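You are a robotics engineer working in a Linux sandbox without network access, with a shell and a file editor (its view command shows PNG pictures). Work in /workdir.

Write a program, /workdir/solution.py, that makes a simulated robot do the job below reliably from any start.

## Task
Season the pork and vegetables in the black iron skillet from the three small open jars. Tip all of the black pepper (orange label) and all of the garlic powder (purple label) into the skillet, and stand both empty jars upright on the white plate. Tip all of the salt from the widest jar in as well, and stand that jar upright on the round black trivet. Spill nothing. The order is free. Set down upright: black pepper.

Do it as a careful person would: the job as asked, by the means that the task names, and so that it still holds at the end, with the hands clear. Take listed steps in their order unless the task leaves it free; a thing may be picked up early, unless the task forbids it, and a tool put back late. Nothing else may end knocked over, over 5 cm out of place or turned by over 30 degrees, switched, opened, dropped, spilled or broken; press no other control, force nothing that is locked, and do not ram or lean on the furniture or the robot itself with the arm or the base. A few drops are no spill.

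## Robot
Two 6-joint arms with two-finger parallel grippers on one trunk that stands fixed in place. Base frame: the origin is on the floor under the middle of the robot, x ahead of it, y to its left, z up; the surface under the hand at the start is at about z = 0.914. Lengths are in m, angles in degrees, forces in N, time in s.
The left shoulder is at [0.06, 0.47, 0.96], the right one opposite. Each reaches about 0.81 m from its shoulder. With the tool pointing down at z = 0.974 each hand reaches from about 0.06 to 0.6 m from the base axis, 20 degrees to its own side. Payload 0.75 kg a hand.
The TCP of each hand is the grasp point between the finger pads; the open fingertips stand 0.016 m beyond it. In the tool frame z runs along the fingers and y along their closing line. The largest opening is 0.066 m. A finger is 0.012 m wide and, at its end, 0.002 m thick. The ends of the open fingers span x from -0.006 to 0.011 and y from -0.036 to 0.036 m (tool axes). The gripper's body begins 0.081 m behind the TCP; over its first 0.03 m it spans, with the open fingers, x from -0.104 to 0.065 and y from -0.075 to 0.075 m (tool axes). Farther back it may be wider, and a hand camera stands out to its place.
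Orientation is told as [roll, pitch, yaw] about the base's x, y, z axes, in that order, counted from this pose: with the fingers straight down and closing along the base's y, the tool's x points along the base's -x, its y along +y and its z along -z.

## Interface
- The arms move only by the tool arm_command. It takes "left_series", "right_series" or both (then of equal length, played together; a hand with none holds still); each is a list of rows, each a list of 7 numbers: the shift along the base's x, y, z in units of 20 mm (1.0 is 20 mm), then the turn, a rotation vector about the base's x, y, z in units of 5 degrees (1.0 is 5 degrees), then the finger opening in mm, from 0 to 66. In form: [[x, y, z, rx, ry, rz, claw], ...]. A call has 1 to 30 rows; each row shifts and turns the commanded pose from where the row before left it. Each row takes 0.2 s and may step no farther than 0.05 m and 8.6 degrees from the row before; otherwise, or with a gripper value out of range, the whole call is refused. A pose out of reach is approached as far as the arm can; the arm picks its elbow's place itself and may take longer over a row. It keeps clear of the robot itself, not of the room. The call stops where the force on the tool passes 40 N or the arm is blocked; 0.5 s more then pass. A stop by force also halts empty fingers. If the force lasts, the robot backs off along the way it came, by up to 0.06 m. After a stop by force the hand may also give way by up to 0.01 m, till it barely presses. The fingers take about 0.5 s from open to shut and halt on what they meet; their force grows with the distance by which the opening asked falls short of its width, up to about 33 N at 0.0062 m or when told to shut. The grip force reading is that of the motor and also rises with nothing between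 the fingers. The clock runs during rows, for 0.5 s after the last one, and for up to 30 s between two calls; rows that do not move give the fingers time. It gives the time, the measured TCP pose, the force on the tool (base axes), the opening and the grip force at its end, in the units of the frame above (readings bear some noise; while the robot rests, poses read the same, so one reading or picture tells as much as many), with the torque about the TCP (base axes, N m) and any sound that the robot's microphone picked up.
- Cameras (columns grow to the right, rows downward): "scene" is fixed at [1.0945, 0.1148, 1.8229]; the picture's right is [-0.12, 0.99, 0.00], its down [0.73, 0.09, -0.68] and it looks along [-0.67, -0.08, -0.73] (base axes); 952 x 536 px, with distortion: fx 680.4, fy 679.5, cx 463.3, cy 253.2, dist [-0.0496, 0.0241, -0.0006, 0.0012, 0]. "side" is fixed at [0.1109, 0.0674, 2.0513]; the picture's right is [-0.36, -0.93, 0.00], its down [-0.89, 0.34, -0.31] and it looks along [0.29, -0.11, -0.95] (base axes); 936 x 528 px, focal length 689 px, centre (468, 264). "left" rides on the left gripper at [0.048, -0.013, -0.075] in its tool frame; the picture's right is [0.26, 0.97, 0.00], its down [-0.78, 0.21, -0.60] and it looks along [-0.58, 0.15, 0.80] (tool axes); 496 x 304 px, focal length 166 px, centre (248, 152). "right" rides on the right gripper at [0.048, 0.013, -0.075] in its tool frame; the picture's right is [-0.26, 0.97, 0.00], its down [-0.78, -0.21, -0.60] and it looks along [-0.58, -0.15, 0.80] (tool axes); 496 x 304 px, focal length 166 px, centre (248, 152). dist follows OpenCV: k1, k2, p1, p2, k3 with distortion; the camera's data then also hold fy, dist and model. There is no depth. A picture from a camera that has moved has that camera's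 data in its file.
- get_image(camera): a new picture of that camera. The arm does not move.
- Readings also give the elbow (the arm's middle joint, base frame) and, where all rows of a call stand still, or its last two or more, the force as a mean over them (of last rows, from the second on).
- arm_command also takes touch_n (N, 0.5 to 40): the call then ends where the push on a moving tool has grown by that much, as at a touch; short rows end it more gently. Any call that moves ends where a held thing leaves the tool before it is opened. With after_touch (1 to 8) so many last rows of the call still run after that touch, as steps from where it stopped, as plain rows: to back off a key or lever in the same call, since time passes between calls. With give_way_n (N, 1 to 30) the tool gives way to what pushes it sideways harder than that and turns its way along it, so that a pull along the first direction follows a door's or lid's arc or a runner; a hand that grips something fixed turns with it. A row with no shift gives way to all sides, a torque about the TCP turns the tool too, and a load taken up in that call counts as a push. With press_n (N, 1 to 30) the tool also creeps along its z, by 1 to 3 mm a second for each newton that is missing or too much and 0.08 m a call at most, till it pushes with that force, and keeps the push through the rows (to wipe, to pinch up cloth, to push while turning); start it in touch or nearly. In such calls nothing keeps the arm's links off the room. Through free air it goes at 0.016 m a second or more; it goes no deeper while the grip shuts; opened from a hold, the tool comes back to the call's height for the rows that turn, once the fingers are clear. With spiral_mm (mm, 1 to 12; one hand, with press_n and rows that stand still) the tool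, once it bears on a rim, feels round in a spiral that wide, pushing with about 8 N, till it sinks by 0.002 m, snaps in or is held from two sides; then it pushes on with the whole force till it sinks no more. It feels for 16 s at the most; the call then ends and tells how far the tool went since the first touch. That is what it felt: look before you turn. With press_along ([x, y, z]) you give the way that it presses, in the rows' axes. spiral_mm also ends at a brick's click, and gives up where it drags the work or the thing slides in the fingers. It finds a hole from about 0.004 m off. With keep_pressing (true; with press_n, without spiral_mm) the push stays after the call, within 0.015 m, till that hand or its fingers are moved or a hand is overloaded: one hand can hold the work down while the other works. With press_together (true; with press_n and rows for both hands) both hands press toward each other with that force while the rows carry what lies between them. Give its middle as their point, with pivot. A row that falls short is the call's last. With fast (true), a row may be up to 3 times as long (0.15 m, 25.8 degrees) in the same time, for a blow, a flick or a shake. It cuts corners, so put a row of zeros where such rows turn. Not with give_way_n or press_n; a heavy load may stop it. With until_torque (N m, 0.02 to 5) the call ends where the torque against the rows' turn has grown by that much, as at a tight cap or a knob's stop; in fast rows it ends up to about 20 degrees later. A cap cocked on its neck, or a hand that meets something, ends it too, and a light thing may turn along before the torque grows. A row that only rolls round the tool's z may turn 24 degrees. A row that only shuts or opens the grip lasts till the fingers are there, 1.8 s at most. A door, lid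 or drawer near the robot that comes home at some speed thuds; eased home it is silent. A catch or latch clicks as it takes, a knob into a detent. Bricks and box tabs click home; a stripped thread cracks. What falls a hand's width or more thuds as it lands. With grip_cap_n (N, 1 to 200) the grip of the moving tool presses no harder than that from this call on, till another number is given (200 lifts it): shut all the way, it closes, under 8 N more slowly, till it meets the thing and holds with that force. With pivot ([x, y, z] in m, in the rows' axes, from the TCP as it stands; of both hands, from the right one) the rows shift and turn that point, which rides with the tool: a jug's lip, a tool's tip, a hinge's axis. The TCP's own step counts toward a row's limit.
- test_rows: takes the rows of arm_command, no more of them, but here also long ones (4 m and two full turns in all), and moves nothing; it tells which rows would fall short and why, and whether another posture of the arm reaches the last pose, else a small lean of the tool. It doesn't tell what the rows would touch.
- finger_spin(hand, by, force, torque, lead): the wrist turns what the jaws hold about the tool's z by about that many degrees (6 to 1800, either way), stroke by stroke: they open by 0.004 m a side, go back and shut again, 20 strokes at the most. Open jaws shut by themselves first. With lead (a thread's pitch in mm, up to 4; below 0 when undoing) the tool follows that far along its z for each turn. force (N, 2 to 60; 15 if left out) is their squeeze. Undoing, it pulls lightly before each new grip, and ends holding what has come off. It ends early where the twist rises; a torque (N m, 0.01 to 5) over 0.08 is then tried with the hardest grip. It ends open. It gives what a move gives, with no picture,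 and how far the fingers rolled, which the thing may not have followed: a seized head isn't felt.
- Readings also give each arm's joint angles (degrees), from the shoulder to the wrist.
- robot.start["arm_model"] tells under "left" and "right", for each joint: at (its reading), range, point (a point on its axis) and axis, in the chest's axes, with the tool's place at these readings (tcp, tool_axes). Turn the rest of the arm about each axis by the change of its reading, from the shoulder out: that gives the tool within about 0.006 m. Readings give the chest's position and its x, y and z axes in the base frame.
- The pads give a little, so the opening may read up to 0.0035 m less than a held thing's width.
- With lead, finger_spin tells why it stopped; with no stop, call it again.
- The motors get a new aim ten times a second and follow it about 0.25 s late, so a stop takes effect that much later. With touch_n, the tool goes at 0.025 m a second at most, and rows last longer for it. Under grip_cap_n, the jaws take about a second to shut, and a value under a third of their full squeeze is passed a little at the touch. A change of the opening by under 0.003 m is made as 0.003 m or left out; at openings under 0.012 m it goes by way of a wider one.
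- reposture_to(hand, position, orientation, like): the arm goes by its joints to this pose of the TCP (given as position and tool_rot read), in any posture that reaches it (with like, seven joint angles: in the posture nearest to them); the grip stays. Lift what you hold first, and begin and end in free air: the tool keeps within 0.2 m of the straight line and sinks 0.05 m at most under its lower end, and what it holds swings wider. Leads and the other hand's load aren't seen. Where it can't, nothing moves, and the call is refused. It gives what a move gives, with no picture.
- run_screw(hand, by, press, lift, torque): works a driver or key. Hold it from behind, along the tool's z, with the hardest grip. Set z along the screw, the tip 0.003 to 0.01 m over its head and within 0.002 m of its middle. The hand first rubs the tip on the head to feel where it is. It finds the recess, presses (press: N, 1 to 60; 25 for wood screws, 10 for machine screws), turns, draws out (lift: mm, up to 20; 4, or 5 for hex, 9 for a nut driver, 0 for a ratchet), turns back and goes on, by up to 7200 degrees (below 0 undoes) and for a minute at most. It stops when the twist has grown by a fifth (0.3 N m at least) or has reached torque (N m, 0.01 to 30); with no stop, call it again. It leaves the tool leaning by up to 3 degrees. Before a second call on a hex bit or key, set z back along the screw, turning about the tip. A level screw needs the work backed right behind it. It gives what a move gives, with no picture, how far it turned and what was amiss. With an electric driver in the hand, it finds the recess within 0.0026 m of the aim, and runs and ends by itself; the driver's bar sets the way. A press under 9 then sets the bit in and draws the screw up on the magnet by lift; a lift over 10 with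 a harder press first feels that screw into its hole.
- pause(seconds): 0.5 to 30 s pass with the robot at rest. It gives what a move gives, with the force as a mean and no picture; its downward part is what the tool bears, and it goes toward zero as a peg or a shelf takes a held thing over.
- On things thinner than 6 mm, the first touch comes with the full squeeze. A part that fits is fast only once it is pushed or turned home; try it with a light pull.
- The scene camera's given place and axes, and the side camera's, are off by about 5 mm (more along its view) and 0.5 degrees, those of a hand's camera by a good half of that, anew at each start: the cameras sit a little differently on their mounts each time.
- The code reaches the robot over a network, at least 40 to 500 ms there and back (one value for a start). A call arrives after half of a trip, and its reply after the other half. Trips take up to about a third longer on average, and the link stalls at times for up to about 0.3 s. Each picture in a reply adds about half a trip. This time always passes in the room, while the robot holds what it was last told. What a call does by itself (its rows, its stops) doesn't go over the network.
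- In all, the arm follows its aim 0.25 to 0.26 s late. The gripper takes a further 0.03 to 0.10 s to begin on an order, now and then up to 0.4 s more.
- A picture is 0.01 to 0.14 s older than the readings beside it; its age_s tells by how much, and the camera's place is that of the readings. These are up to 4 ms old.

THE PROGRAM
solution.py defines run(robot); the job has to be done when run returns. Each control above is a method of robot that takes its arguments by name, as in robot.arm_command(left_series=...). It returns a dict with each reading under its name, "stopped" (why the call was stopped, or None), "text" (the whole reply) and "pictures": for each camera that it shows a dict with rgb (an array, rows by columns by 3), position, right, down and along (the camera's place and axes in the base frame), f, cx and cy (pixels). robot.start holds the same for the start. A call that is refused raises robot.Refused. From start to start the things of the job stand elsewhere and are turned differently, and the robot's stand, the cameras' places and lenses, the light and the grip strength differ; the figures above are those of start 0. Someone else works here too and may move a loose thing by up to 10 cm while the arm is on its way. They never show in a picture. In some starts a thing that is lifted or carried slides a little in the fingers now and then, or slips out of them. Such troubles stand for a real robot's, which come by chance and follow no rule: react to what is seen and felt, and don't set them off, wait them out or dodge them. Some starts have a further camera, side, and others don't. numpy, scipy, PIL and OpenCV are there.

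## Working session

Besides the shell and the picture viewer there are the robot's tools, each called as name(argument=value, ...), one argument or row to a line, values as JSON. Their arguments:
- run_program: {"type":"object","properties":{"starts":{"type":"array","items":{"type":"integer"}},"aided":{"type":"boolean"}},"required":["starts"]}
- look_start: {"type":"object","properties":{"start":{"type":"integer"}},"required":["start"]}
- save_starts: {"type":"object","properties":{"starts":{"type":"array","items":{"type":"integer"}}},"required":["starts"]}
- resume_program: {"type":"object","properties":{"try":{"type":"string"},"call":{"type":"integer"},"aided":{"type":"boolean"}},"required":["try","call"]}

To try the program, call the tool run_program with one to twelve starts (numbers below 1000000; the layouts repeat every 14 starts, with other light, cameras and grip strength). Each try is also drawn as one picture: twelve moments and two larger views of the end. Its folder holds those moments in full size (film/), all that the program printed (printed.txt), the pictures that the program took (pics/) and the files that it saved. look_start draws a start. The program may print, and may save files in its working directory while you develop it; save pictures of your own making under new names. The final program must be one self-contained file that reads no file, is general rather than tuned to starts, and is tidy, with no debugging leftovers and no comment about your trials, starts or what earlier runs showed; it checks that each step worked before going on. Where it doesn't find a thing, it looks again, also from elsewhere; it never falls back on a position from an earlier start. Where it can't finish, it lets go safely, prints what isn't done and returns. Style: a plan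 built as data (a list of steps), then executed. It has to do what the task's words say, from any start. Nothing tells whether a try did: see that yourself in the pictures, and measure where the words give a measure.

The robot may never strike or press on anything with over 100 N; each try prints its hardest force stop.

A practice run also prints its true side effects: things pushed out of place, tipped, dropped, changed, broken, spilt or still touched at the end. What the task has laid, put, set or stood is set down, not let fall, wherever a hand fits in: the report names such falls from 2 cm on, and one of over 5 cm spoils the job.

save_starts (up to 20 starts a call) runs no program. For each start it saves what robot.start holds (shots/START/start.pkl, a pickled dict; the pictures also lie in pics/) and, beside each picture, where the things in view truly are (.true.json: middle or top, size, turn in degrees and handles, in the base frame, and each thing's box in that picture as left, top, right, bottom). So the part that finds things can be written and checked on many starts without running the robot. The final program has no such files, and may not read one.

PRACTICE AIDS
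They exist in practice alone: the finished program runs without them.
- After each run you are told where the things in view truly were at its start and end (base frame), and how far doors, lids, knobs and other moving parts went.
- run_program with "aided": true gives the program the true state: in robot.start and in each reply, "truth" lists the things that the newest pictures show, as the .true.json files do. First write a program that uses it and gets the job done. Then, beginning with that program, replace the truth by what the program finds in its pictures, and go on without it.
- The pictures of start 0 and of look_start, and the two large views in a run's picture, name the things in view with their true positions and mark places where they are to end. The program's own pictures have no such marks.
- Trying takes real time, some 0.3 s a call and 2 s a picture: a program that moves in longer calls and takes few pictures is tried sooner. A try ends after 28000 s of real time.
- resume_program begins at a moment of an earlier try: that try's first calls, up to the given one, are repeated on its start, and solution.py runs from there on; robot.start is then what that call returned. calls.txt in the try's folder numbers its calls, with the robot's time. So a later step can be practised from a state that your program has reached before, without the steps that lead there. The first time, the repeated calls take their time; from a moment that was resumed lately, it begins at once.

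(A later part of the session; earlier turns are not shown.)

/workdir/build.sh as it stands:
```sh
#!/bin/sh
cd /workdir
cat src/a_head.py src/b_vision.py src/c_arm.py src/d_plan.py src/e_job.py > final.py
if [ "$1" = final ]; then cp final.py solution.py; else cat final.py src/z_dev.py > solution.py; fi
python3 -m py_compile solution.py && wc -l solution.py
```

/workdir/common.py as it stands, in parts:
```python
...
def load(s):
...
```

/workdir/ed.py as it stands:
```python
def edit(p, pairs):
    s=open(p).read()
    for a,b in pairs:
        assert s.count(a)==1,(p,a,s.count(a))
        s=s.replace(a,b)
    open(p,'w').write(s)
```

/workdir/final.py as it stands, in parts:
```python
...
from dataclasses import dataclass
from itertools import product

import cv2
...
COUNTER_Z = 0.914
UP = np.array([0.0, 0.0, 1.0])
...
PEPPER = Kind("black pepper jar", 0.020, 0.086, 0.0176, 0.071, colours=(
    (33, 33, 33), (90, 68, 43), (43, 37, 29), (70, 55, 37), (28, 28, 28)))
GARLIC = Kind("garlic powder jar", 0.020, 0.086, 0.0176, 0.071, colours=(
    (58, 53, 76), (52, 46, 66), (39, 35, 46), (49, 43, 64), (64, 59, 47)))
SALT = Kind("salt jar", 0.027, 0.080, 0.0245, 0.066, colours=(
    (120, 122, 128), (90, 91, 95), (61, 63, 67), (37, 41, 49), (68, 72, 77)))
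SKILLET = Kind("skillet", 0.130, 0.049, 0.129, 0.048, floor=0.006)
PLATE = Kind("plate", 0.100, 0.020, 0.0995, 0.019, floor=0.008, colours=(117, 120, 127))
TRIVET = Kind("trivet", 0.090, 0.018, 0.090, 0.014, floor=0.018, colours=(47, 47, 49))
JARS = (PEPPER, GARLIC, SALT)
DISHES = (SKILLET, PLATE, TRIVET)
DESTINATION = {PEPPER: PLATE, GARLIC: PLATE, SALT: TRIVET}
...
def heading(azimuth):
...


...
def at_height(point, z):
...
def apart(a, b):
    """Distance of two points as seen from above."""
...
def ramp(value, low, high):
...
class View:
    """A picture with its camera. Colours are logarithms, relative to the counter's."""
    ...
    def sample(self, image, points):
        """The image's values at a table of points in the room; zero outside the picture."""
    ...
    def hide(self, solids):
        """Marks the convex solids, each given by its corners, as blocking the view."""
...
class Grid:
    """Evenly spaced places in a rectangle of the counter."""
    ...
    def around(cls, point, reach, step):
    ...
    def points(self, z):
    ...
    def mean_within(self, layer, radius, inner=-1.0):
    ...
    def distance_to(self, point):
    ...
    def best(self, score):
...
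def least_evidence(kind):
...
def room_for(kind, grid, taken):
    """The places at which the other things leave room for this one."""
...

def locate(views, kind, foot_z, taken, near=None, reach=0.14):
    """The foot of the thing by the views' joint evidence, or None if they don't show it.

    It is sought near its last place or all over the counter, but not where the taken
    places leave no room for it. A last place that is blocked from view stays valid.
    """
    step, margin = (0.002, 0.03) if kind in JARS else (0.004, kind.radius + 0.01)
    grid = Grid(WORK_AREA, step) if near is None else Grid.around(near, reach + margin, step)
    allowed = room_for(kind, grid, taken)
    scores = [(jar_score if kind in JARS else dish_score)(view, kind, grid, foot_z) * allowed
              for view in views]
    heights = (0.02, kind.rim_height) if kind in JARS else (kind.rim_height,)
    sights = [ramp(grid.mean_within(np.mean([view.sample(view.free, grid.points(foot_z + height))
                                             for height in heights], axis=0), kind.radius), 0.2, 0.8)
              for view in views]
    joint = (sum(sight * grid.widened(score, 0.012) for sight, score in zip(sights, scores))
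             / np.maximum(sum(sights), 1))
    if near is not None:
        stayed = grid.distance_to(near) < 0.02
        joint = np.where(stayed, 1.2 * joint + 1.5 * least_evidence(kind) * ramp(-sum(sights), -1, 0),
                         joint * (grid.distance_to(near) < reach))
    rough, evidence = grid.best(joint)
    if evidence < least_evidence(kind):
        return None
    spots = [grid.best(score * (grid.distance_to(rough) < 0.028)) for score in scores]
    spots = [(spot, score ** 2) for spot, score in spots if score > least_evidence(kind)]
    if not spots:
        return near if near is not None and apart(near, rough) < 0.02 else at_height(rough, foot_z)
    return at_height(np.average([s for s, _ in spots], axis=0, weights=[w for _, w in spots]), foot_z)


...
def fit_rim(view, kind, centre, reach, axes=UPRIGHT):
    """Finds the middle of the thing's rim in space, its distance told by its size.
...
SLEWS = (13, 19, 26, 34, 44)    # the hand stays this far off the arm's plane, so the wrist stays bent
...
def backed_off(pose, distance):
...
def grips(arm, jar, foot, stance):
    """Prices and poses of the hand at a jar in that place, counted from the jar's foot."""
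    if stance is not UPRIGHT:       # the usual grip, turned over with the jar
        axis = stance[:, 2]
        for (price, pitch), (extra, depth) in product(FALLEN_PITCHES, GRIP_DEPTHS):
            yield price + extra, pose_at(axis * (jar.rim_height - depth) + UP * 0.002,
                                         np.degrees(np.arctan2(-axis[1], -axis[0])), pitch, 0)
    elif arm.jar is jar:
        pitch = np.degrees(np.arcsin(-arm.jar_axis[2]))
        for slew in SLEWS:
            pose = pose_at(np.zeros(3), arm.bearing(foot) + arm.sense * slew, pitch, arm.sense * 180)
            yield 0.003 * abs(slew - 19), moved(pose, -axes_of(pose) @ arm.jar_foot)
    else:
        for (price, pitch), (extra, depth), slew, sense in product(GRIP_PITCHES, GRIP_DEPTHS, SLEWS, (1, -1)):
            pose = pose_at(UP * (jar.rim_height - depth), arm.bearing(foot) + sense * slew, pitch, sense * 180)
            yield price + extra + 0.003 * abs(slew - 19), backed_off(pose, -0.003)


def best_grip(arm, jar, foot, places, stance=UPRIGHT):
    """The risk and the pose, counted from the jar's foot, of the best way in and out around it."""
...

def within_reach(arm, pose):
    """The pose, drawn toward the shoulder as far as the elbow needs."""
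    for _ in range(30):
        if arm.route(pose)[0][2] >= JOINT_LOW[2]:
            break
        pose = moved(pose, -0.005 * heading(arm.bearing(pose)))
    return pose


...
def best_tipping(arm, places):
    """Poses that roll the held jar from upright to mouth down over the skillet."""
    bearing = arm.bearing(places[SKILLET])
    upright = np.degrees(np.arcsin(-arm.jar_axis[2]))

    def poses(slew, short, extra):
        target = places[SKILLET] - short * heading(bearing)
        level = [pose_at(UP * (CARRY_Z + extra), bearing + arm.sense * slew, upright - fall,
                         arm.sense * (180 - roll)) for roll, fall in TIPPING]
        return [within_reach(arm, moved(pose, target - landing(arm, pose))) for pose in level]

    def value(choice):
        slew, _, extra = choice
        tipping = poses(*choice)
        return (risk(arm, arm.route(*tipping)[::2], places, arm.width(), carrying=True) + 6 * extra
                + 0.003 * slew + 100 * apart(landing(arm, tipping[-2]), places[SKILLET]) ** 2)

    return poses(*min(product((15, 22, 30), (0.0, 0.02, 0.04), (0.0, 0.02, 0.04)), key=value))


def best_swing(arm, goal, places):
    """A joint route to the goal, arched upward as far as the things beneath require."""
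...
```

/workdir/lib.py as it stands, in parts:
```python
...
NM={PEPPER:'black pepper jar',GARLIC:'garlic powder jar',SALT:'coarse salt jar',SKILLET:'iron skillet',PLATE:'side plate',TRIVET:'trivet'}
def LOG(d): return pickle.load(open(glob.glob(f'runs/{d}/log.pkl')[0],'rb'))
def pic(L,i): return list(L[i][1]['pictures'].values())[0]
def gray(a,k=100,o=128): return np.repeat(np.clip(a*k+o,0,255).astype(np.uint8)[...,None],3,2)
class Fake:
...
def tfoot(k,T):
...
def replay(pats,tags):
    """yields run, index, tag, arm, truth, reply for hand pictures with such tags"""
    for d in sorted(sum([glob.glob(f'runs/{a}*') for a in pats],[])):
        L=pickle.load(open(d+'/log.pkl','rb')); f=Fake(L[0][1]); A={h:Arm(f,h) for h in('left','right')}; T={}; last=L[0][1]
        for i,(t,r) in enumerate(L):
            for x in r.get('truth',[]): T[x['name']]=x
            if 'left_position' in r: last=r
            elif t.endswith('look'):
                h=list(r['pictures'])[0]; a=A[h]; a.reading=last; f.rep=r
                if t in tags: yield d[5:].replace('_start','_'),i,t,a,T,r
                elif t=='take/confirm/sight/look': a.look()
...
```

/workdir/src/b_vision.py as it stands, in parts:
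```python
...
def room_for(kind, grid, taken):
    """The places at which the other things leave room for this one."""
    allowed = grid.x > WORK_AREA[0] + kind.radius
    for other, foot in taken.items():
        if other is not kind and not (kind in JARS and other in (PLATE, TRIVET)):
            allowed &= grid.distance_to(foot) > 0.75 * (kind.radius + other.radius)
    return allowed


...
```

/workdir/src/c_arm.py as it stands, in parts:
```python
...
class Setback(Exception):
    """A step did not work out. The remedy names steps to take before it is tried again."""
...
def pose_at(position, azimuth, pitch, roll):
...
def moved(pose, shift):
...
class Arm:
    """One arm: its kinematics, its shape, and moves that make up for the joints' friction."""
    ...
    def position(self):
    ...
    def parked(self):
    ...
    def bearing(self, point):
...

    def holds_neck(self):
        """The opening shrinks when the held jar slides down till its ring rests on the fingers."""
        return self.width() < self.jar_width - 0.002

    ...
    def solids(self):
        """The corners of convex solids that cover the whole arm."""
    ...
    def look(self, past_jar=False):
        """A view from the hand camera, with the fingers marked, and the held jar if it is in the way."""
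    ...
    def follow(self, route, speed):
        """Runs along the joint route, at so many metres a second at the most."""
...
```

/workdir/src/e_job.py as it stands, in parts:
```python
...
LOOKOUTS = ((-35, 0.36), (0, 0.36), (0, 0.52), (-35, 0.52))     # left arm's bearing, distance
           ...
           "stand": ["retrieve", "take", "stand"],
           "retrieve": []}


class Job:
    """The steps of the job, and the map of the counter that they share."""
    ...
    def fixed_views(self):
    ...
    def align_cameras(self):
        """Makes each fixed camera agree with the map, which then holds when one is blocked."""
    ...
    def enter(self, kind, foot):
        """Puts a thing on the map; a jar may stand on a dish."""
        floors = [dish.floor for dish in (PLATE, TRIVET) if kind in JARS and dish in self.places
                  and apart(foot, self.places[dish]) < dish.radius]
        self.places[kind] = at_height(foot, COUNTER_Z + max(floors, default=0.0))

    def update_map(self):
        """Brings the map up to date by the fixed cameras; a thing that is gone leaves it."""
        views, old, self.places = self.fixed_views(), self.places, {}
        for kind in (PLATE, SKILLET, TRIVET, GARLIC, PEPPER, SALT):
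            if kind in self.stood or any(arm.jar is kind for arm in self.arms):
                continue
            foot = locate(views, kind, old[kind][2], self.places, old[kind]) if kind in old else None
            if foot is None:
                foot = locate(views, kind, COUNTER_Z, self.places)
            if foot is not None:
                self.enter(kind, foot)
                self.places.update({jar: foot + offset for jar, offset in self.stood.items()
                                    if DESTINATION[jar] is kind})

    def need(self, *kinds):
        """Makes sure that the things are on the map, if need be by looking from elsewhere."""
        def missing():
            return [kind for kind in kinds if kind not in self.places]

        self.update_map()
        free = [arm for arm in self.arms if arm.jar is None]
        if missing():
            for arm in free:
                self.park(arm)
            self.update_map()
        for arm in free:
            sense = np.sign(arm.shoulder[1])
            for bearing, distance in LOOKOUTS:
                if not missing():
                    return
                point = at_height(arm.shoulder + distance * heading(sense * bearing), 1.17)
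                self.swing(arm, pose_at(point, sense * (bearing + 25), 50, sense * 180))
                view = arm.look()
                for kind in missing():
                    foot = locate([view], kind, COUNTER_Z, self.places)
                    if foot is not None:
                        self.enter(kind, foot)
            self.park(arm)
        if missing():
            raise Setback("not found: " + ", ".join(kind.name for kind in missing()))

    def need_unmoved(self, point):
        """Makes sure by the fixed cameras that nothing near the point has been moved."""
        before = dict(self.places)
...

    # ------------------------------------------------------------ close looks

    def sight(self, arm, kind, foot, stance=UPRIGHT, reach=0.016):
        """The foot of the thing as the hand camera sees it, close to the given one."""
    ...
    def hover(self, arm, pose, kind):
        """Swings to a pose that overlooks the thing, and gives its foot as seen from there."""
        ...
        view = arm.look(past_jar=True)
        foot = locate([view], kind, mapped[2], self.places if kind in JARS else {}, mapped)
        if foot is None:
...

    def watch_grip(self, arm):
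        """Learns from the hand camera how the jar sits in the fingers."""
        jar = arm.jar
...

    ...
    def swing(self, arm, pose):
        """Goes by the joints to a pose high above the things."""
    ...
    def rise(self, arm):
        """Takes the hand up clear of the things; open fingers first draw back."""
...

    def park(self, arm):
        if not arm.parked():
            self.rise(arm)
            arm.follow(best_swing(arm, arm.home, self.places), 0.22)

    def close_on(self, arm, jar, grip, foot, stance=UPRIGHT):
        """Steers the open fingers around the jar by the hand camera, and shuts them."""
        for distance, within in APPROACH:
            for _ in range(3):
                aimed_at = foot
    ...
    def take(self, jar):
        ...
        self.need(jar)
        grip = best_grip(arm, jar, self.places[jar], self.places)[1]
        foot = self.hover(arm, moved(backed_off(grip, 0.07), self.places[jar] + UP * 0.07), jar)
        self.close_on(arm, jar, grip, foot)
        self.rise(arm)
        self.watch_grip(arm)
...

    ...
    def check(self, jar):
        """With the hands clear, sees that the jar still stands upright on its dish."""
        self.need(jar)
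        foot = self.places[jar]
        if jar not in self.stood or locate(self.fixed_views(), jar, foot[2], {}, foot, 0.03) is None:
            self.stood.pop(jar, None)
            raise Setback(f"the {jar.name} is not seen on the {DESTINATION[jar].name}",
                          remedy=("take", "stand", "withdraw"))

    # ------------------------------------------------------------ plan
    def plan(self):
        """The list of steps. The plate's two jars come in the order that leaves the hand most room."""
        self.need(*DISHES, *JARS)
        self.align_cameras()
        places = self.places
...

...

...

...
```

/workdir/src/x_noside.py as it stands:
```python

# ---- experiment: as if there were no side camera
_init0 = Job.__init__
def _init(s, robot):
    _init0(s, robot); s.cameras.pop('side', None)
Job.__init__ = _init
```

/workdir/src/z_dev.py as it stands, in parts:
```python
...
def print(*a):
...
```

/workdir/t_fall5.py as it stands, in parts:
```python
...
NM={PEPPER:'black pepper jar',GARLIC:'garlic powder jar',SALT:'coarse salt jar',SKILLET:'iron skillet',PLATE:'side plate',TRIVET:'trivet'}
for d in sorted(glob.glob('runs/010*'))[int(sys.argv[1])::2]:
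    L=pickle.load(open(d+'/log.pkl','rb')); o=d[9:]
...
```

View /workdir/v/m.png

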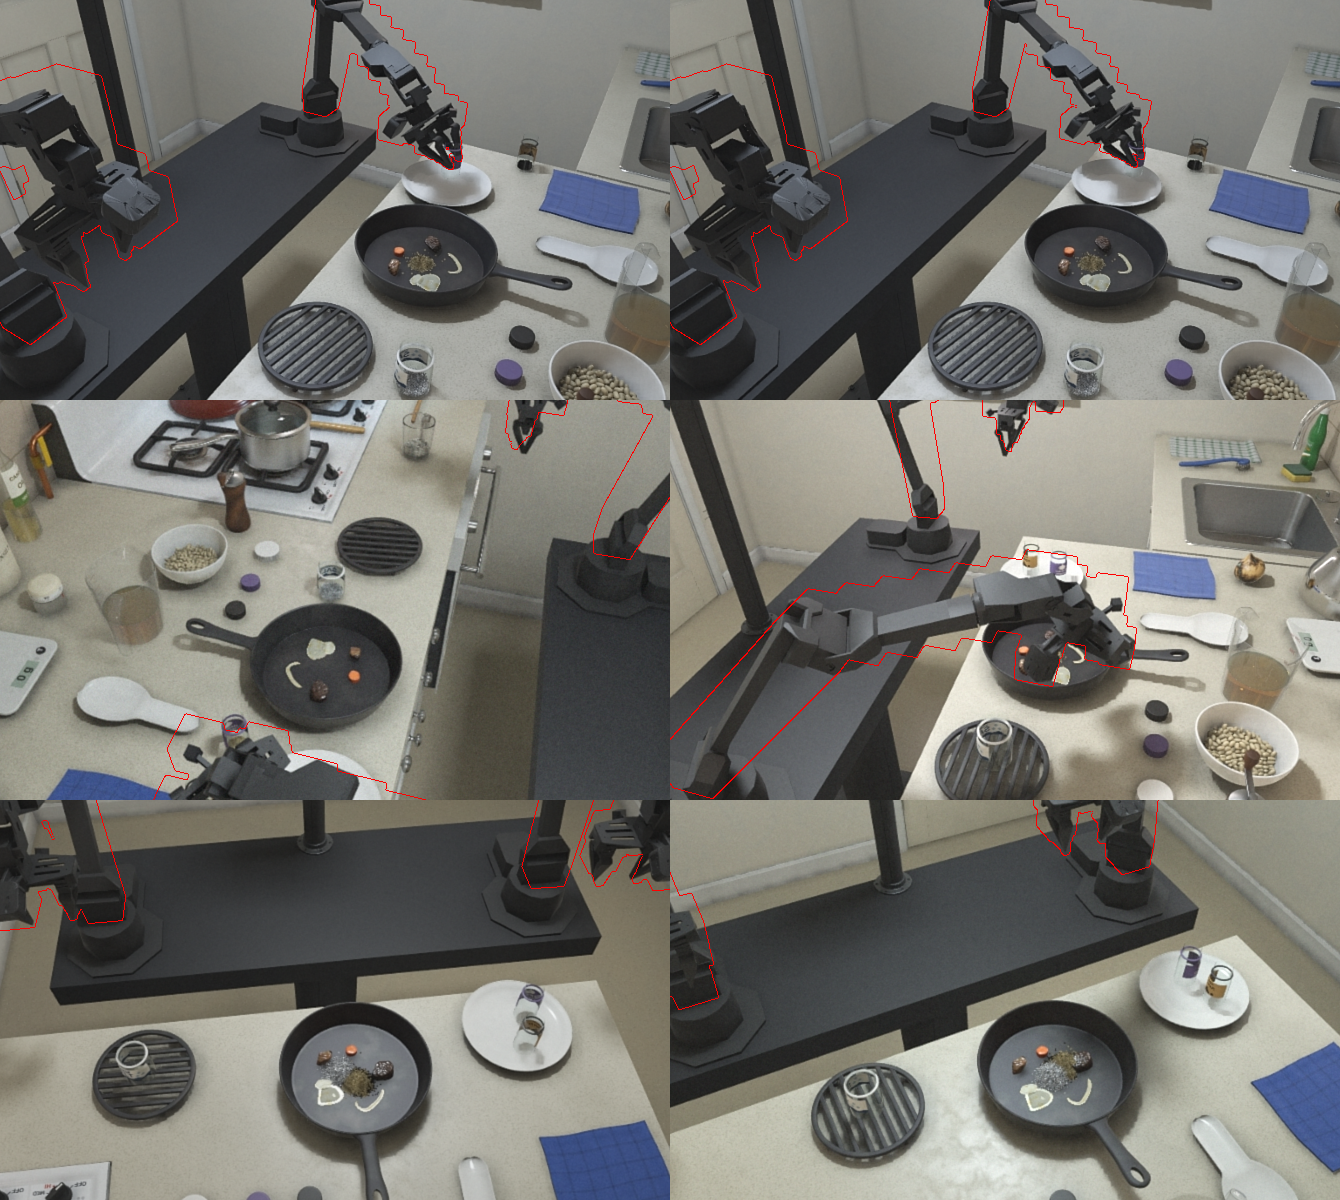

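```bash
cd /workdir; cat > t_ev.py <<'E'
from lib import *
res=[]
runs=sorted(glob.glob('runs/010*')+glob.glob('runs/017*')+glob.glob('runs/013*')+glob.glob('runs/009*'))[int(sys.argv[1])::2]
for d in runs:
    L=pickle.load(open(d+'/log.pkl','rb')); f=Fake(L[0][1]); A=[Arm(f,h) for h in('left','right')]; T={}; ref={}; n=0
    for i,(t,r) in enumerate(L[:200]):
        for x in r.get('truth',[]): T[x['name']]=x
        if 'left_position' in r:
            for a in A: a.reading=r
        elif t.endswith('update_map/fixed_views') and (t.startswith('plan') or 'need_unmoved' in t):
            cam=list(r['pictures'])[0]; v=View(r['pictures'][cam]); v.hide(s for a in A for s in a.solids())
            for k in NM:
                p=tfoot(k,T)
                if k in JARS and (p[2]>COUNTER_Z+0.003 or T[NM[k]].get('tilt',0)>5): continue
                first=(cam,k) not in ref
                if not first and min(apart(a.position(),p) for a in A if not a.parked() or all(b.parked() for b in A))>0.3: continue
                step,margin=(0.002,0.03) if k in JARS else (0.004,k.radius+0.01)
                g=Grid.around(p,0.14+margin,step)
                taken={o:tfoot(o,T) for o in (PLATE,SKILLET,TRIVET,GARLIC,PEPPER,SALT)[:(PLATE,SKILLET,TRIVET,GARLIC,PEPPER,SALT).index(k)] if tfoot(o,T)[2]<0.94}
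                s=(jar_score if k in JARS else dish_score)(v,k,g,COUNTER_Z)*room_for(k,g,taken)
                hs=(0.02,k.rim_height) if k in JARS else (k.rim_height,)
                vis=g.mean_within(np.mean([v.sample(v.free,g.points(COUNTER_Z+h)) for h in hs],axis=0),k.radius)
                if first:
                    q,e=g.best(s*(g.distance_to(p)<0.04)); ref[cam,k]=(q-p[:2],e)
                q0=p[:2]+ref[cam,k][0]; D=g.distance_to(q0)
                at=np.unravel_index(np.argmin(D),D.shape)
                sv=s*ramp(vis,0.2,0.8)
                q,e=g.best(sv*(D<0.14))
                q2,e2=g.best(sv*(D<0.14)*(D>0.03))
                res.append((d[5:],i,cam,k.name,first,ref[cam,k][1],float(vis[at]),float(sv[D<0.008].max()),apart(q,q0),e,e2))
pickle.dump(res,open(f'/tmp/ev{sys.argv[1]}.pkl','wb'))
E
time (python3 t_ev.py 0 & python3 t_ev.py 1; wait)
cat > t_ev2.py <<'E'
import pickle,numpy as np
R=pickle.load(open('/tmp/ev0.pkl','rb'))+pickle.load(open('/tmp/ev1.pkl','rb'))
for k in sorted({r[3] for r in R}):
  for cam in ('scene','side'):
    F=[r for r in R if r[3]==k and r[4] and r[2]==cam]; O=[r for r in R if r[3]==k and not r[4] and r[2]==cam]
    bad=[r for r in O if r[8]>0.012]
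    print(k[:7],cam,'first',np.percentile([r[5] for r in F],[0,10,50,100]).round(2),'n',len(O),'true|vis',np.percentile([r[7] for r in O if r[6]>0.8],[0,10,50]).round(2),'wrong',len(bad),[(round(r[9],2),round(r[8]*1000),round(r[6],1)) for r in sorted(bad,key=lambda r:-r[9])[:4]],'else',np.percentile([r[10] for r in O+F],[50,99,100]).round(2))
E
python3 t_ev2.py
```

```text
black p scene first [0.51 0.56 0.67 0.8 ] n 80 true|vis [0.47 0.51 0.67] wrong 11 [(0.2, 111, 0.0), (0.19, 139, -0.0), (0.19, 139, 0.0), (0.19, 137, 0.0)] else [0.22 0.26 0.27]
black p side first [0.51 0.52 0.6  0.69] n 46 true|vis [0.45 0.52 0.59] wrong 7 [(0.26, 98, 0.2), (0.22, 135, 0.4), (0.22, 135, 0.4), (0.22, 133, 0.3)] else [0.22 0.26 0.26]
garlic  scene first [0.32 0.47 0.56 0.67] n 53 true|vis [0.31 0.49 0.57] wrong 12 [(0.26, 29, 0.5), (0.2, 94, 0.3), (0.2, 96, 0.3), (0.2, 94, 0.3)] else [0.23 0.42 0.42]
garlic  side first [0.38 0.52 0.59 0.67] n 21 true|vis [0.47 0.49 0.59] wrong 0 [] else [0.2 0.3 0.3]
plate scene first [0.67 0.87 0.95 0.99] n 176 true|vis [0.09 0.61 0.93] wrong 37 [(0.62, 12, 0.9), (0.56, 104, 0.2), (0.56, 100, 0.2), (0.55, 103, 1.0)] else [0.34 0.55 0.56]
plate side first [0.91 0.93 0.97 0.99] n 102 true|vis [0.66 0.91 0.96] wrong 10 [(0.57, 114, 0.1), (0.44, 76, 0.5), (0.43, 80, 0.4), (0.43, 80, 0.4)] else [0.35 0.49 0.57]
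salt ja scene first [0.38 0.43 0.5  0.7 ] n 37 true|vis [0.12 0.18 0.48] wrong 3 [(0.13, 78, 1.0), (0.09, 133, 0.0), (0.07, 122, 0.0)] else [0.12 0.27 0.34]
salt ja side first [0.4  0.42 0.46 0.63] n 26 true|vis [0.15 0.28 0.44] wrong 0 [] else [0.12 0.23 0.28]
skillet scene first [0.59 0.62 0.71 0.86] n 136 true|vis [0.45 0.6  0.7 ] wrong 15 [(0.56, 27, 0.7), (0.56, 45, 0.6), (0.55, 45, 0.6), (0.46, 47, 0.8)] else [0.46 0.56 0.6 ]
skillet side first [0.86 0.87 0.92 0.97] n 81 true|vis [0.85 0.87 0.92] wrong 0 [] else [0.29 0.51 0.55]
trivet scene first [0.5  0.69 0.87 0.96] n 97 true|vis [0.48 0.67 0.88] wrong 10 [(0.32, 12, 0.4), (0.31, 12, 0.4), (0.21, 18, 0.3), (0.16, 102, 0.3)] else [0.25 0.37 0.4 ]
trivet side first [0.85 0.85 0.91 0.96] n 56 true|vis [0.81 0.85 0.9 ] wrong 3 [(0.07, 24, 0.2), (0.05, 25, 0.1), (0.04, 16, 0.2)] else [0.23 0.33 0.35]
real	1m32.631s
user	2m54.247s
sys	0m2.513s
```

```bash
cd /workdir; cat > t_chk.py <<'E'
from lib import *
import collections
R=collections.defaultdict(list)
for d in sorted(glob.glob('runs/010*')+glob.glob('runs/017*')+glob.glob('runs/013*')+glob.glob('runs/009*')+glob.glob('runs/016*')):
    L=pickle.load(open(d+'/log.pkl','rb')); T={}; F={}
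    for i,(t,r) in enumerate(L):
        for x in r.get('truth',[]): T[x['name']]=x
        if t=='check/fixed_views' and list(r['pictures'])[0] not in F: F[list(r['pictures'])[0]]=(r,dict(T))
    for cam,(r,T) in F.items():
        v=View(r['pictures'][cam]); v0=View(L[0][1]['pictures'][cam])
        for jar in JARS:
            dish=DESTINATION[jar]; p=tfoot(jar,T); q=tfoot(dish,T)
            if apart(p,q)>0.07: continue
            s=locate([v0],dish,COUNTER_Z,{},q,0.04); p=p+(s-q)*[1,1,0]
            a=fit_rim(v,jar,p+UP*jar.rim_height,(0.02,0.02,0.004))[1]; b=fit_rim(v0,jar,p+UP*jar.rim_height,(0.02,0.02,0.004))[1]
            R[jar.name,cam].append((a,b,locate([v],jar,p[2],{},p,0.03) is not None))
for k,v in R.items():
    v=np.array(v); print(k,len(v),'pos',np.sort(v[:,0])[:6].round(2),np.median(v[:,0]).round(2),'neg',np.sort(v[:,1])[-4:].round(2),'locate',v[:,2].mean().round(2))
E
python3 t_chk.py; echo; grep -A1 "hover/look" runs/0{08,09,10,13,16,17}*/out.txt | grep "None err" | cut -c1-100 | sed 's/out.txt-//' | sort | uniq -c
```

```text
('black pepper jar', 'scene') 26 pos [0.09 0.11 0.13 0.14 0.23 0.27] 0.42 neg [0.01 0.01 0.01 0.01] locate 1.0
('garlic powder jar', 'scene') 26 pos [-0.   -0.   -0.    0.    0.02  0.02] 0.09 neg [0.   0.   0.   0.01] locate 1.0
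('salt jar', 'scene') 27 pos [0.14 0.15 0.3  0.31 0.41 0.41] 0.86 neg [0.08 0.08 0.08 0.09] locate 0.48
('black pepper jar', 'side') 20 pos [0.01 0.28 0.34 0.41 0.44 0.49] 0.56 neg [0.   0.   0.   0.01] locate 1.0
('garlic powder jar', 'side') 19 pos [0.   0.01 0.04 0.11 0.11 0.12] 0.2 neg [0. 0. 0. 0.] locate 1.0
('salt jar', 'side') 20 pos [0.86 0.87 0.88 0.92 0.93 0.93] 0.94 neg [0.08 0.08 0.09 0.1 ] locate 0.9

      1 runs/010_start142/      locate garlic powder jar None err None
      3 runs/017_start8/      locate salt jar None err None
```

```bash
cd /workdir; python3 - <<'E'
from ed import edit
edit('src/b_vision.py',[
('''def locate(views, kind, foot_z, taken, near=None, reach=0.14):
    """The foot of the thing by the views' joint evidence, or None if they don't show it.

    It is sought near its last place or all over the counter, but not where the taken
    places leave no room for it. A last place that is blocked from view stays valid.
    """''','''def locate(views, kind, foot_z, taken, near=None, reach=0.14, strictness=1.0):
    """The foot of the thing by the views' joint evidence, or None if they don't show it.

    It is sought within reach of a place or all over the counter, but not where the taken
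    places leave no room for it.
    """'''),
('''    if near is not None:
        stayed = grid.distance_to(near) < 0.02
        joint = np.where(stayed, 1.2 * joint + 1.5 * least_evidence(kind) * ramp(-sum(sights), -1, 0),
                         joint * (grid.distance_to(near) < reach))
    rough, evidence = grid.best(joint)
    if evidence < least_evidence(kind):
        return None
    spots = [grid.best(score * (grid.distance_to(rough) < 0.028)) for score in scores]
    spots = [(spot, score ** 2) for spot, score in spots if score > least_evidence(kind)]
    if not spots:
        return near if near is not None and apart(near, rough) < 0.02 else at_height(rough, foot_z)
    return at_height(np.average([s for s, _ in spots], axis=0, weights=[w for _, w in spots]), foot_z)
''','''    rough, evidence = grid.best(joint if near is None else joint * (grid.distance_to(near) < reach))
    if evidence <= strictness * least_evidence(kind):
        return None
    peaks = [grid.best(sight * score * (grid.distance_to(rough) < 0.028)) for sight, score in zip(sights, scores)]
    weights = [max(peak - least_evidence(kind) / 2, 1e-3) ** 2 for _, peak in peaks]
    return at_height(np.average([spot for spot, _ in peaks], axis=0, weights=weights), foot_z)
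''')])
s=open('src/e_job.py').read()
a=s.index('    def update_map(self):'); b=s.index('    # ------------------------------------------------------------ close looks')
s=s[:a]+'''    def update_map(self):
        """Follows the things that the fixed cameras clearly show in a new place, and names them."""
        views, shifted = self.fixed_views(), []
        for kind, old in list(self.places.items()):
            if kind not in self.stood:
                foot = locate(views, kind, old[2], self.places if kind in JARS else {}, old, strictness=1.55)
                if foot is not None and apart(foot, old) > 0.02:
                    self.enter(kind, foot)
                    shifted.append(kind)
        return shifted

    def need(self, *kinds):
        """Makes sure that the things are on the map, if need be by looking from elsewhere."""
        def missing():
            return [kind for kind in kinds if kind not in self.places]

        def search(views):
            for kind in missing():
                foot = locate(views, kind, COUNTER_Z, self.places)
                if foot is not None:
                    self.enter(kind, foot)

        if self.places:
            self.update_map()
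        if missing():
            for arm in self.arms:
                self.park(arm)
            search(self.fixed_views())
        for arm in self.arms:
            if missing():
                for lookout in takewhile(lambda _: missing(), LOOKOUTS):
                    self.swing(arm, lookout_pose(arm, *lookout))
                    search([arm.look(past_jar=True)])
                self.park(arm)
        if missing():
            raise Setback("not found: " + ", ".join(kind.name for kind in missing()))

    def need_unmoved(self, point):
        """Makes sure by the fixed cameras that nothing near the point has been moved."""
        for kind in self.update_map():
            if apart(self.places[kind], point) < 0.3:
                raise Setback(f"the {kind.name} is not where it was")

'''+s[b:]
open('src/e_job.py','w').write(s)
edit('src/a_head.py',[("from itertools import product\n","from itertools import product, takewhile\n")])
edit('src/e_job.py',[
('''        self.places[kind] = at_height(foot, COUNTER_Z + max(floors, default=0.0))
''','''        self.places[kind] = at_height(foot, COUNTER_Z + max(floors, default=0.0))
        for jar, offset in self.stood.items():
            self.places[jar] = self.places.get(DESTINATION[jar], self.places[jar] - offset) + offset
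'''),
('''        """Puts a thing on the map; a jar may stand on a dish."""''','''        """Puts a thing on the map. A jar may stand on a dish, and then moves with it."""'''),
('''        if foot is None:
            if kind not in self.places:
                raise Setback(f"the {kind.name} is not where it was")
            return mapped
        if apart(foot, mapped) > 0.05:
            self.enter(kind, foot)
            raise Setback(f"the {kind.name} is not where it was")
        self.places.setdefault(kind, mapped)
''','''        if foot is None:
            del self.places[kind]
            self.need(kind)
            foot = self.places[kind]
            if apart(foot, mapped) < 0.05:
                self.swing(arm, within_reach(arm, pose))
                return foot
        if apart(foot, mapped) >= 0.05:
            self.enter(kind, foot)
            raise Setback(f"the {kind.name} is not where it was")
'''),
('''    def watch_grip(self, arm):
''','''    def face(self, arm, jar):
        """Takes the hand to where its best grip on the jar begins; gives that grip and the jar's foot."""
        grip = best_grip(arm, jar, self.places[jar], self.places)[1]
        return grip, self.hover(arm, moved(backed_off(grip, 0.07), self.places[jar] + UP * 0.07), jar)

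    def watch_grip(self, arm):
'''),
('''        grip = best_grip(arm, jar, self.places[jar], self.places)[1]
        foot = self.hover(arm, moved(backed_off(grip, 0.07), self.places[jar] + UP * 0.07), jar)
        self.close_on(arm, jar, grip, foot)
''','''        self.close_on(arm, jar, *self.face(arm, jar))
'''),
('''    def park(self, arm):
        if not arm.parked():
            self.rise(arm)
            arm.follow(best_swing(arm, arm.home, self.places), 0.22)
''','''    def park(self, arm):
        """Takes the arm out of the way: home, or with a jar to where that stays upright."""
        if not arm.parked():
            self.rise(arm)
            if arm.jar is None:
                arm.follow(best_swing(arm, arm.home, self.places), 0.22)
            else:
                self.swing(arm, lookout_pose(arm, 0, 0.36))
'''),
('''        """With the hands clear, sees that the jar still stands upright on its dish."""
        self.need(jar)
        foot = self.places[jar]
        if jar not in self.stood or locate(self.fixed_views(), jar, foot[2], {}, foot, 0.03) is None:
            self.stood.pop(jar, None)
            raise Setback(f"the {jar.name} is not seen on the {DESTINATION[jar].name}",
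                          remedy=("take", "stand", "withdraw"))
''','''        """With the hands clear, sees that the jar still stands on its dish; in doubt, from close by."""
        self.update_map()
        arm, foot, offset = self.hands[jar], self.places[jar], self.stood.pop(jar)
        if locate(self.fixed_views(), jar, foot[2], {}, foot, 0.03) is None:
            self.sight(arm, jar, self.face(arm, jar)[1])
        self.stood[jar] = offset
        self.park(arm)
'''),
('''           "retrieve": []}
''','''           "check": ["retrieve", "take", "stand", "withdraw", "check"],
           "retrieve": []}
'''),
('''        self.need(*DISHES, *JARS)
''','''        self.need(PLATE, SKILLET, TRIVET, GARLIC, PEPPER, SALT)      # the plainest first
'''),
])
edit('src/d_plan.py',[
('''def within_reach(arm, pose):
''','''def lookout_pose(arm, bearing, distance):
    """A pose high over the counter; the bearing counts outward from straight ahead."""
    outward = np.sign(arm.shoulder[1])
    sense, pitch = (outward, 50) if arm.jar is None else (arm.sense, arm.upright_pitch())
    point = at_height(arm.shoulder + distance * heading(outward * bearing), 1.17)
    return pose_at(point, outward * bearing + sense * 25, pitch, sense * 180)


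def within_reach(arm, pose):
'''),
('''        pitch = np.degrees(np.arcsin(-arm.jar_axis[2]))
        for slew in SLEWS:
            pose = pose_at(np.zeros(3), arm.bearing(foot) + arm.sense * slew, pitch, arm.sense * 180)
''','''        for slew in SLEWS:
            pose = pose_at(np.zeros(3), arm.bearing(foot) + arm.sense * slew, arm.upright_pitch(), arm.sense * 180)
'''),
('''    bearing = arm.bearing(places[SKILLET])
    upright = np.degrees(np.arcsin(-arm.jar_axis[2]))
''','''    bearing, upright = arm.bearing(places[SKILLET]), arm.upright_pitch()
'''),
])
edit('src/c_arm.py',[
('''    def holds_neck(self):
''','''    def upright_pitch(self):
        """The hand's pitch at which the held jar is upright."""
        return np.degrees(np.arcsin(-self.jar_axis[2]))

    def holds_neck(self):
''')])
E
./build.sh; grep -n "DISHES" final.py; sed -n '/^class Job/,/close looks/p' final.py
```

```text
1314 solution.py
44:DISHES = (SKILLET, PLATE, TRIVET)
class Job:
    """The steps of the job, and the map of the counter that they share."""

    def __init__(self, robot):
        self.robot = robot
        self.arms = [Arm(robot, "left"), Arm(robot, "right")]
        self.cameras = {name: np.zeros(3) for name in robot.start["pictures"]
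                        if name not in ("left", "right")}   # the fixed ones, with their errors
        self.places = {}        # the foot of each thing that is not in a hand
        self.hands = {}         # the arm that serves each jar
        self.origins = {}       # where each jar was taken from
        self.mishaps = {}       # where the hand was at each jar's last setback
        self.stood = {}         # where each finished jar stands, counted from its dish
        self.emptied, self.setbacks = set(), Counter()

    # ------------------------------------------------------------ the map

    def fixed_views(self):
        views = []
        for name, error in self.cameras.items():
            view = View(self.robot.get_image(camera=name)["pictures"][name])
            view.position -= error
            view.hide(solid for arm in self.arms for solid in arm.solids())
            views.append(view)
        return views

    def align_cameras(self):
        """Makes each fixed camera agree with the map, which then holds when one is blocked."""
        for name, view in zip(self.cameras, self.fixed_views()):
            seen = {kind: locate([view], kind, foot[2], {}, foot, 0.03) for kind, foot in self.places.items()}
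            errors = [foot - self.places[kind] for kind, foot in seen.items() if foot is not None]
            if errors:
                self.cameras[name] += np.median(errors, axis=0)

    def enter(self, kind, foot):
        """Puts a thing on the map. A jar may stand on a dish, and then moves with it."""
        floors = [dish.floor for dish in (PLATE, TRIVET) if kind in JARS and dish in self.places
                  and apart(foot, self.places[dish]) < dish.radius]
        self.places[kind] = at_height(foot, COUNTER_Z + max(floors, default=0.0))
        for jar, offset in self.stood.items():
            self.places[jar] = self.places.get(DESTINATION[jar], self.places[jar] - offset) + offset

    def update_map(self):
        """Follows the things that the fixed cameras clearly show in a new place, and names them."""
        views, shifted = self.fixed_views(), []
        for kind, old in list(self.places.items()):
            if kind not in self.stood:
                foot = locate(views, kind, old[2], self.places if kind in JARS else {}, old, strictness=1.55)
                if foot is not None and apart(foot, old) > 0.02:
                    self.enter(kind, foot)
                    shifted.append(kind)
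        return shifted

    def need(self, *kinds):
        """Makes sure that the things are on the map, if need be by looking from elsewhere."""
        def missing():
            return [kind for kind in kinds if kind not in self.places]

        def search(views):
            for kind in missing():
                foot = locate(views, kind, COUNTER_Z, self.places)
                if foot is not None:
                    self.enter(kind, foot)

        if self.places:
            self.update_map()
        if missing():
            for arm in self.arms:
                self.park(arm)
            search(self.fixed_views())
        for arm in self.arms:
            if missing():
                for lookout in takewhile(lambda _: missing(), LOOKOUTS):
                    self.swing(arm, lookout_pose(arm, *lookout))
                    search([arm.look(past_jar=True)])
                self.park(arm)
        if missing():
            raise Setback("not found: " + ", ".join(kind.name for kind in missing()))

    def need_unmoved(self, point):
        """Makes sure by the fixed cameras that nothing near the point has been moved."""
        for kind in self.update_map():
            if apart(self.places[kind], point) < 0.3:
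                raise Setback(f"the {kind.name} is not where it was")

    # ------------------------------------------------------------ close looks
```

```bash
cd /workdir; python3 - <<'E'
from ed import edit
edit('src/a_head.py',[("DISHES = (SKILLET, PLATE, TRIVET)\n","")])
edit('lib.py',[("def LOG(d)","DISHES=(SKILLET,PLATE,TRIVET)\ndef LOG(d)")])
edit('src/b_vision.py',[
('''    """The places at which the other things leave room for this one."""''','''    """The places at which the other things leave room for this one. Jars may stand on dishes."""'''),
('''        if other is not kind and not (kind in JARS and other in (PLATE, TRIVET)):
''','''        pair = {kind, other}
        if other is not kind and not (pair & set(JARS) and pair & {PLATE, TRIVET}):
''')])
edit('src/e_job.py',[
('''        for jar, offset in self.stood.items():
            self.places[jar] = self.places.get(DESTINATION[jar], self.places[jar] - offset) + offset
''','''        for jar, offset in self.stood.items():
            if DESTINATION[jar] is kind:
                self.places[jar] = self.places[kind] + offset
'''),
("self.places if kind in JARS else {}, old, strictness","self.places, old, strictness"),
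("self.places if kind in JARS else {}, mapped)","self.places, mapped)"),
('''        if self.places:
            self.update_map()
''','''        self.update_map()
''')])
E
./build.sh
cat > t_um.py <<'E'
from lib import *
# replay update_map over logged frames; count false moves, and found moves after a faked shift
class F2:
    def __init__(s,start): s.start=start; s.pics=dict(start['pictures'])
    def get_image(s,camera): return {'pictures':{camera:s.pics[camera]}}
rng=np.random.default_rng(1)
runs=sorted(glob.glob('runs/010*')+glob.glob('runs/017*')+glob.glob('runs/013*')+glob.glob('runs/016*'))[int(sys.argv[1])::2]
for d in runs:
    L=pickle.load(open(d+'/log.pkl','rb'))
    for cams in (['scene'],['scene','side']):
        if '017' in d and len(cams)==2: continue
        f=F2(L[0][1]); J=Job(f); J.cameras={c:np.zeros(3) for c in cams}; T={x['name']:x for x in L[0][1]['truth']}
        J.need(PLATE,SKILLET,TRIVET,GARLIC,PEPPER,SALT); J.align_cameras(); P0=dict(J.places); T0=dict(T)
        err=max(apart(P0[k],tfoot(k,T)) for k in P0); false=[]; n=hit=tried=0
        for i,(t,r) in enumerate(L[:230]):
            for x in r.get('truth',[]): T[x['name']]=x
            if 'left_position' in r:
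                for a in J.arms: a.reading=r
            elif t.endswith('update_map/fixed_views'):
                cam=list(r['pictures'])[0]; f.pics[cam]=r['pictures'][cam]
                if cam!=cams[-1] or 'need_unmoved' not in t: continue
                base={k:p for k,p in P0.items() if np.linalg.norm(tfoot(k,T)-tfoot(k,T0))<0.004}
                J.places=dict(base); n+=1
                false+=[(i,k.name[:6],round(1000*apart(J.places[k],base[k]))) for k in J.update_map()]
                k=list(base)[rng.integers(len(base))]; J.places={k:base[k]+heading(rng.uniform(0,360))*rng.uniform(0.04,0.1)}; J.update_map()
                tried+=1; hit+=apart(J.places[k],base[k])<0.015
        print(d[5:],len(cams),'err %.0f'%(err*1000),'frames',n,'false',false,'found %d/%d'%(hit,tried),flush=True)
E
time (python3 t_um.py 0 > /tmp/a.txt 2>&1 & python3 t_um.py 1 > /tmp/b.txt 2>&1; wait); cat /tmp/a.txt /tmp/b.txt
```

```text
1314 solution.py
010_start1005 1 err 6 frames 12 false [] found 12/12
010_start1005 2 err 4 frames 12 false [] found 12/12
010_start2019 1 err 5 frames 12 false [] found 10/12
010_start2019 2 err 7 frames 12 false [] found 12/12
010_start27 1 err 10 frames 12 false [] found 7/12
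010_start27 2 err 6 frames 12 false [] found 12/12
010_start41207 1 err 22 frames 12 false [] found 10/12
010_start41207 2 err 12 frames 12 false [] found 11/12
010_start612345 1 err 14 frames 12 false [] found 11/12
010_start612345 2 err 8 frames 12 false [] found 12/12
013_start1 1 err 9 frames 12 false [] found 12/12
013_start1 2 err 6 frames 12 false [] found 12/12
013_start480011 1 err 9 frames 12 false [] found 11/12
013_start480011 2 err 5 frames 12 false [] found 12/12
016_start13 1 err 7 frames 11 false [] found 11/11
016_start13 2 err 7 frames 11 false [] found 11/11
017_start1 1 err 9 frames 20 false [] found 20/20
017_start11 1 err 12 frames 13 false [] found 11/13
017_start4 1 err 23 frames 17 false [] found 11/17
017_start8 1 err 9 frames 19 false [] found 19/19
010_start142 1 err 9 frames 16 false [] found 15/16
010_start142 2 err 5 frames 16 false [] found 16/16
010_start250003 1 err 13 frames 12 false [] found 11/12
010_start250003 2 err 9 frames 12 false [] found 12/12
010_start30002 1 err 21 frames 12 false [] found 6/12
010_start30002 2 err 12 frames 12 false [] found 12/12
010_start480011 1 err 9 frames 13 false [] found 12/13
010_start480011 2 err 5 frames 13 false [] found 13/13
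010_start830018 1 err 8 frames 12 false [] found 9/12
010_start830018 2 err 3 frames 12 false [] found 12/12
013_start142 1 err 9 frames 12 false [] found 12/12
013_start142 2 err 5 frames 12 false [] found 12/12
016_start0 1 err 20 frames 11 false [] found 10/11
016_start0 2 err 8 frames 11 false [] found 11/11
016_start7 1 err 16 frames 11 false [] found 10/11
016_start7 2 err 13 frames 11 false [] found 11/11
017_start10 1 err 6 frames 16 false [] found 13/16
017_start2 1 err 8 frames 10 false [] found 9/10
017_start5 1 err 24 frames 20 false [] found 13/20
017_start9 1 err 30 frames 12 false [] found 10/12
real	8m26.419s
user	15m53.135s
sys	0m5.247s
```

```bash
cd /workdir; cat final.py src/z_dev.py src/x_noside.py > solution.py
```

```text
(no output)
```

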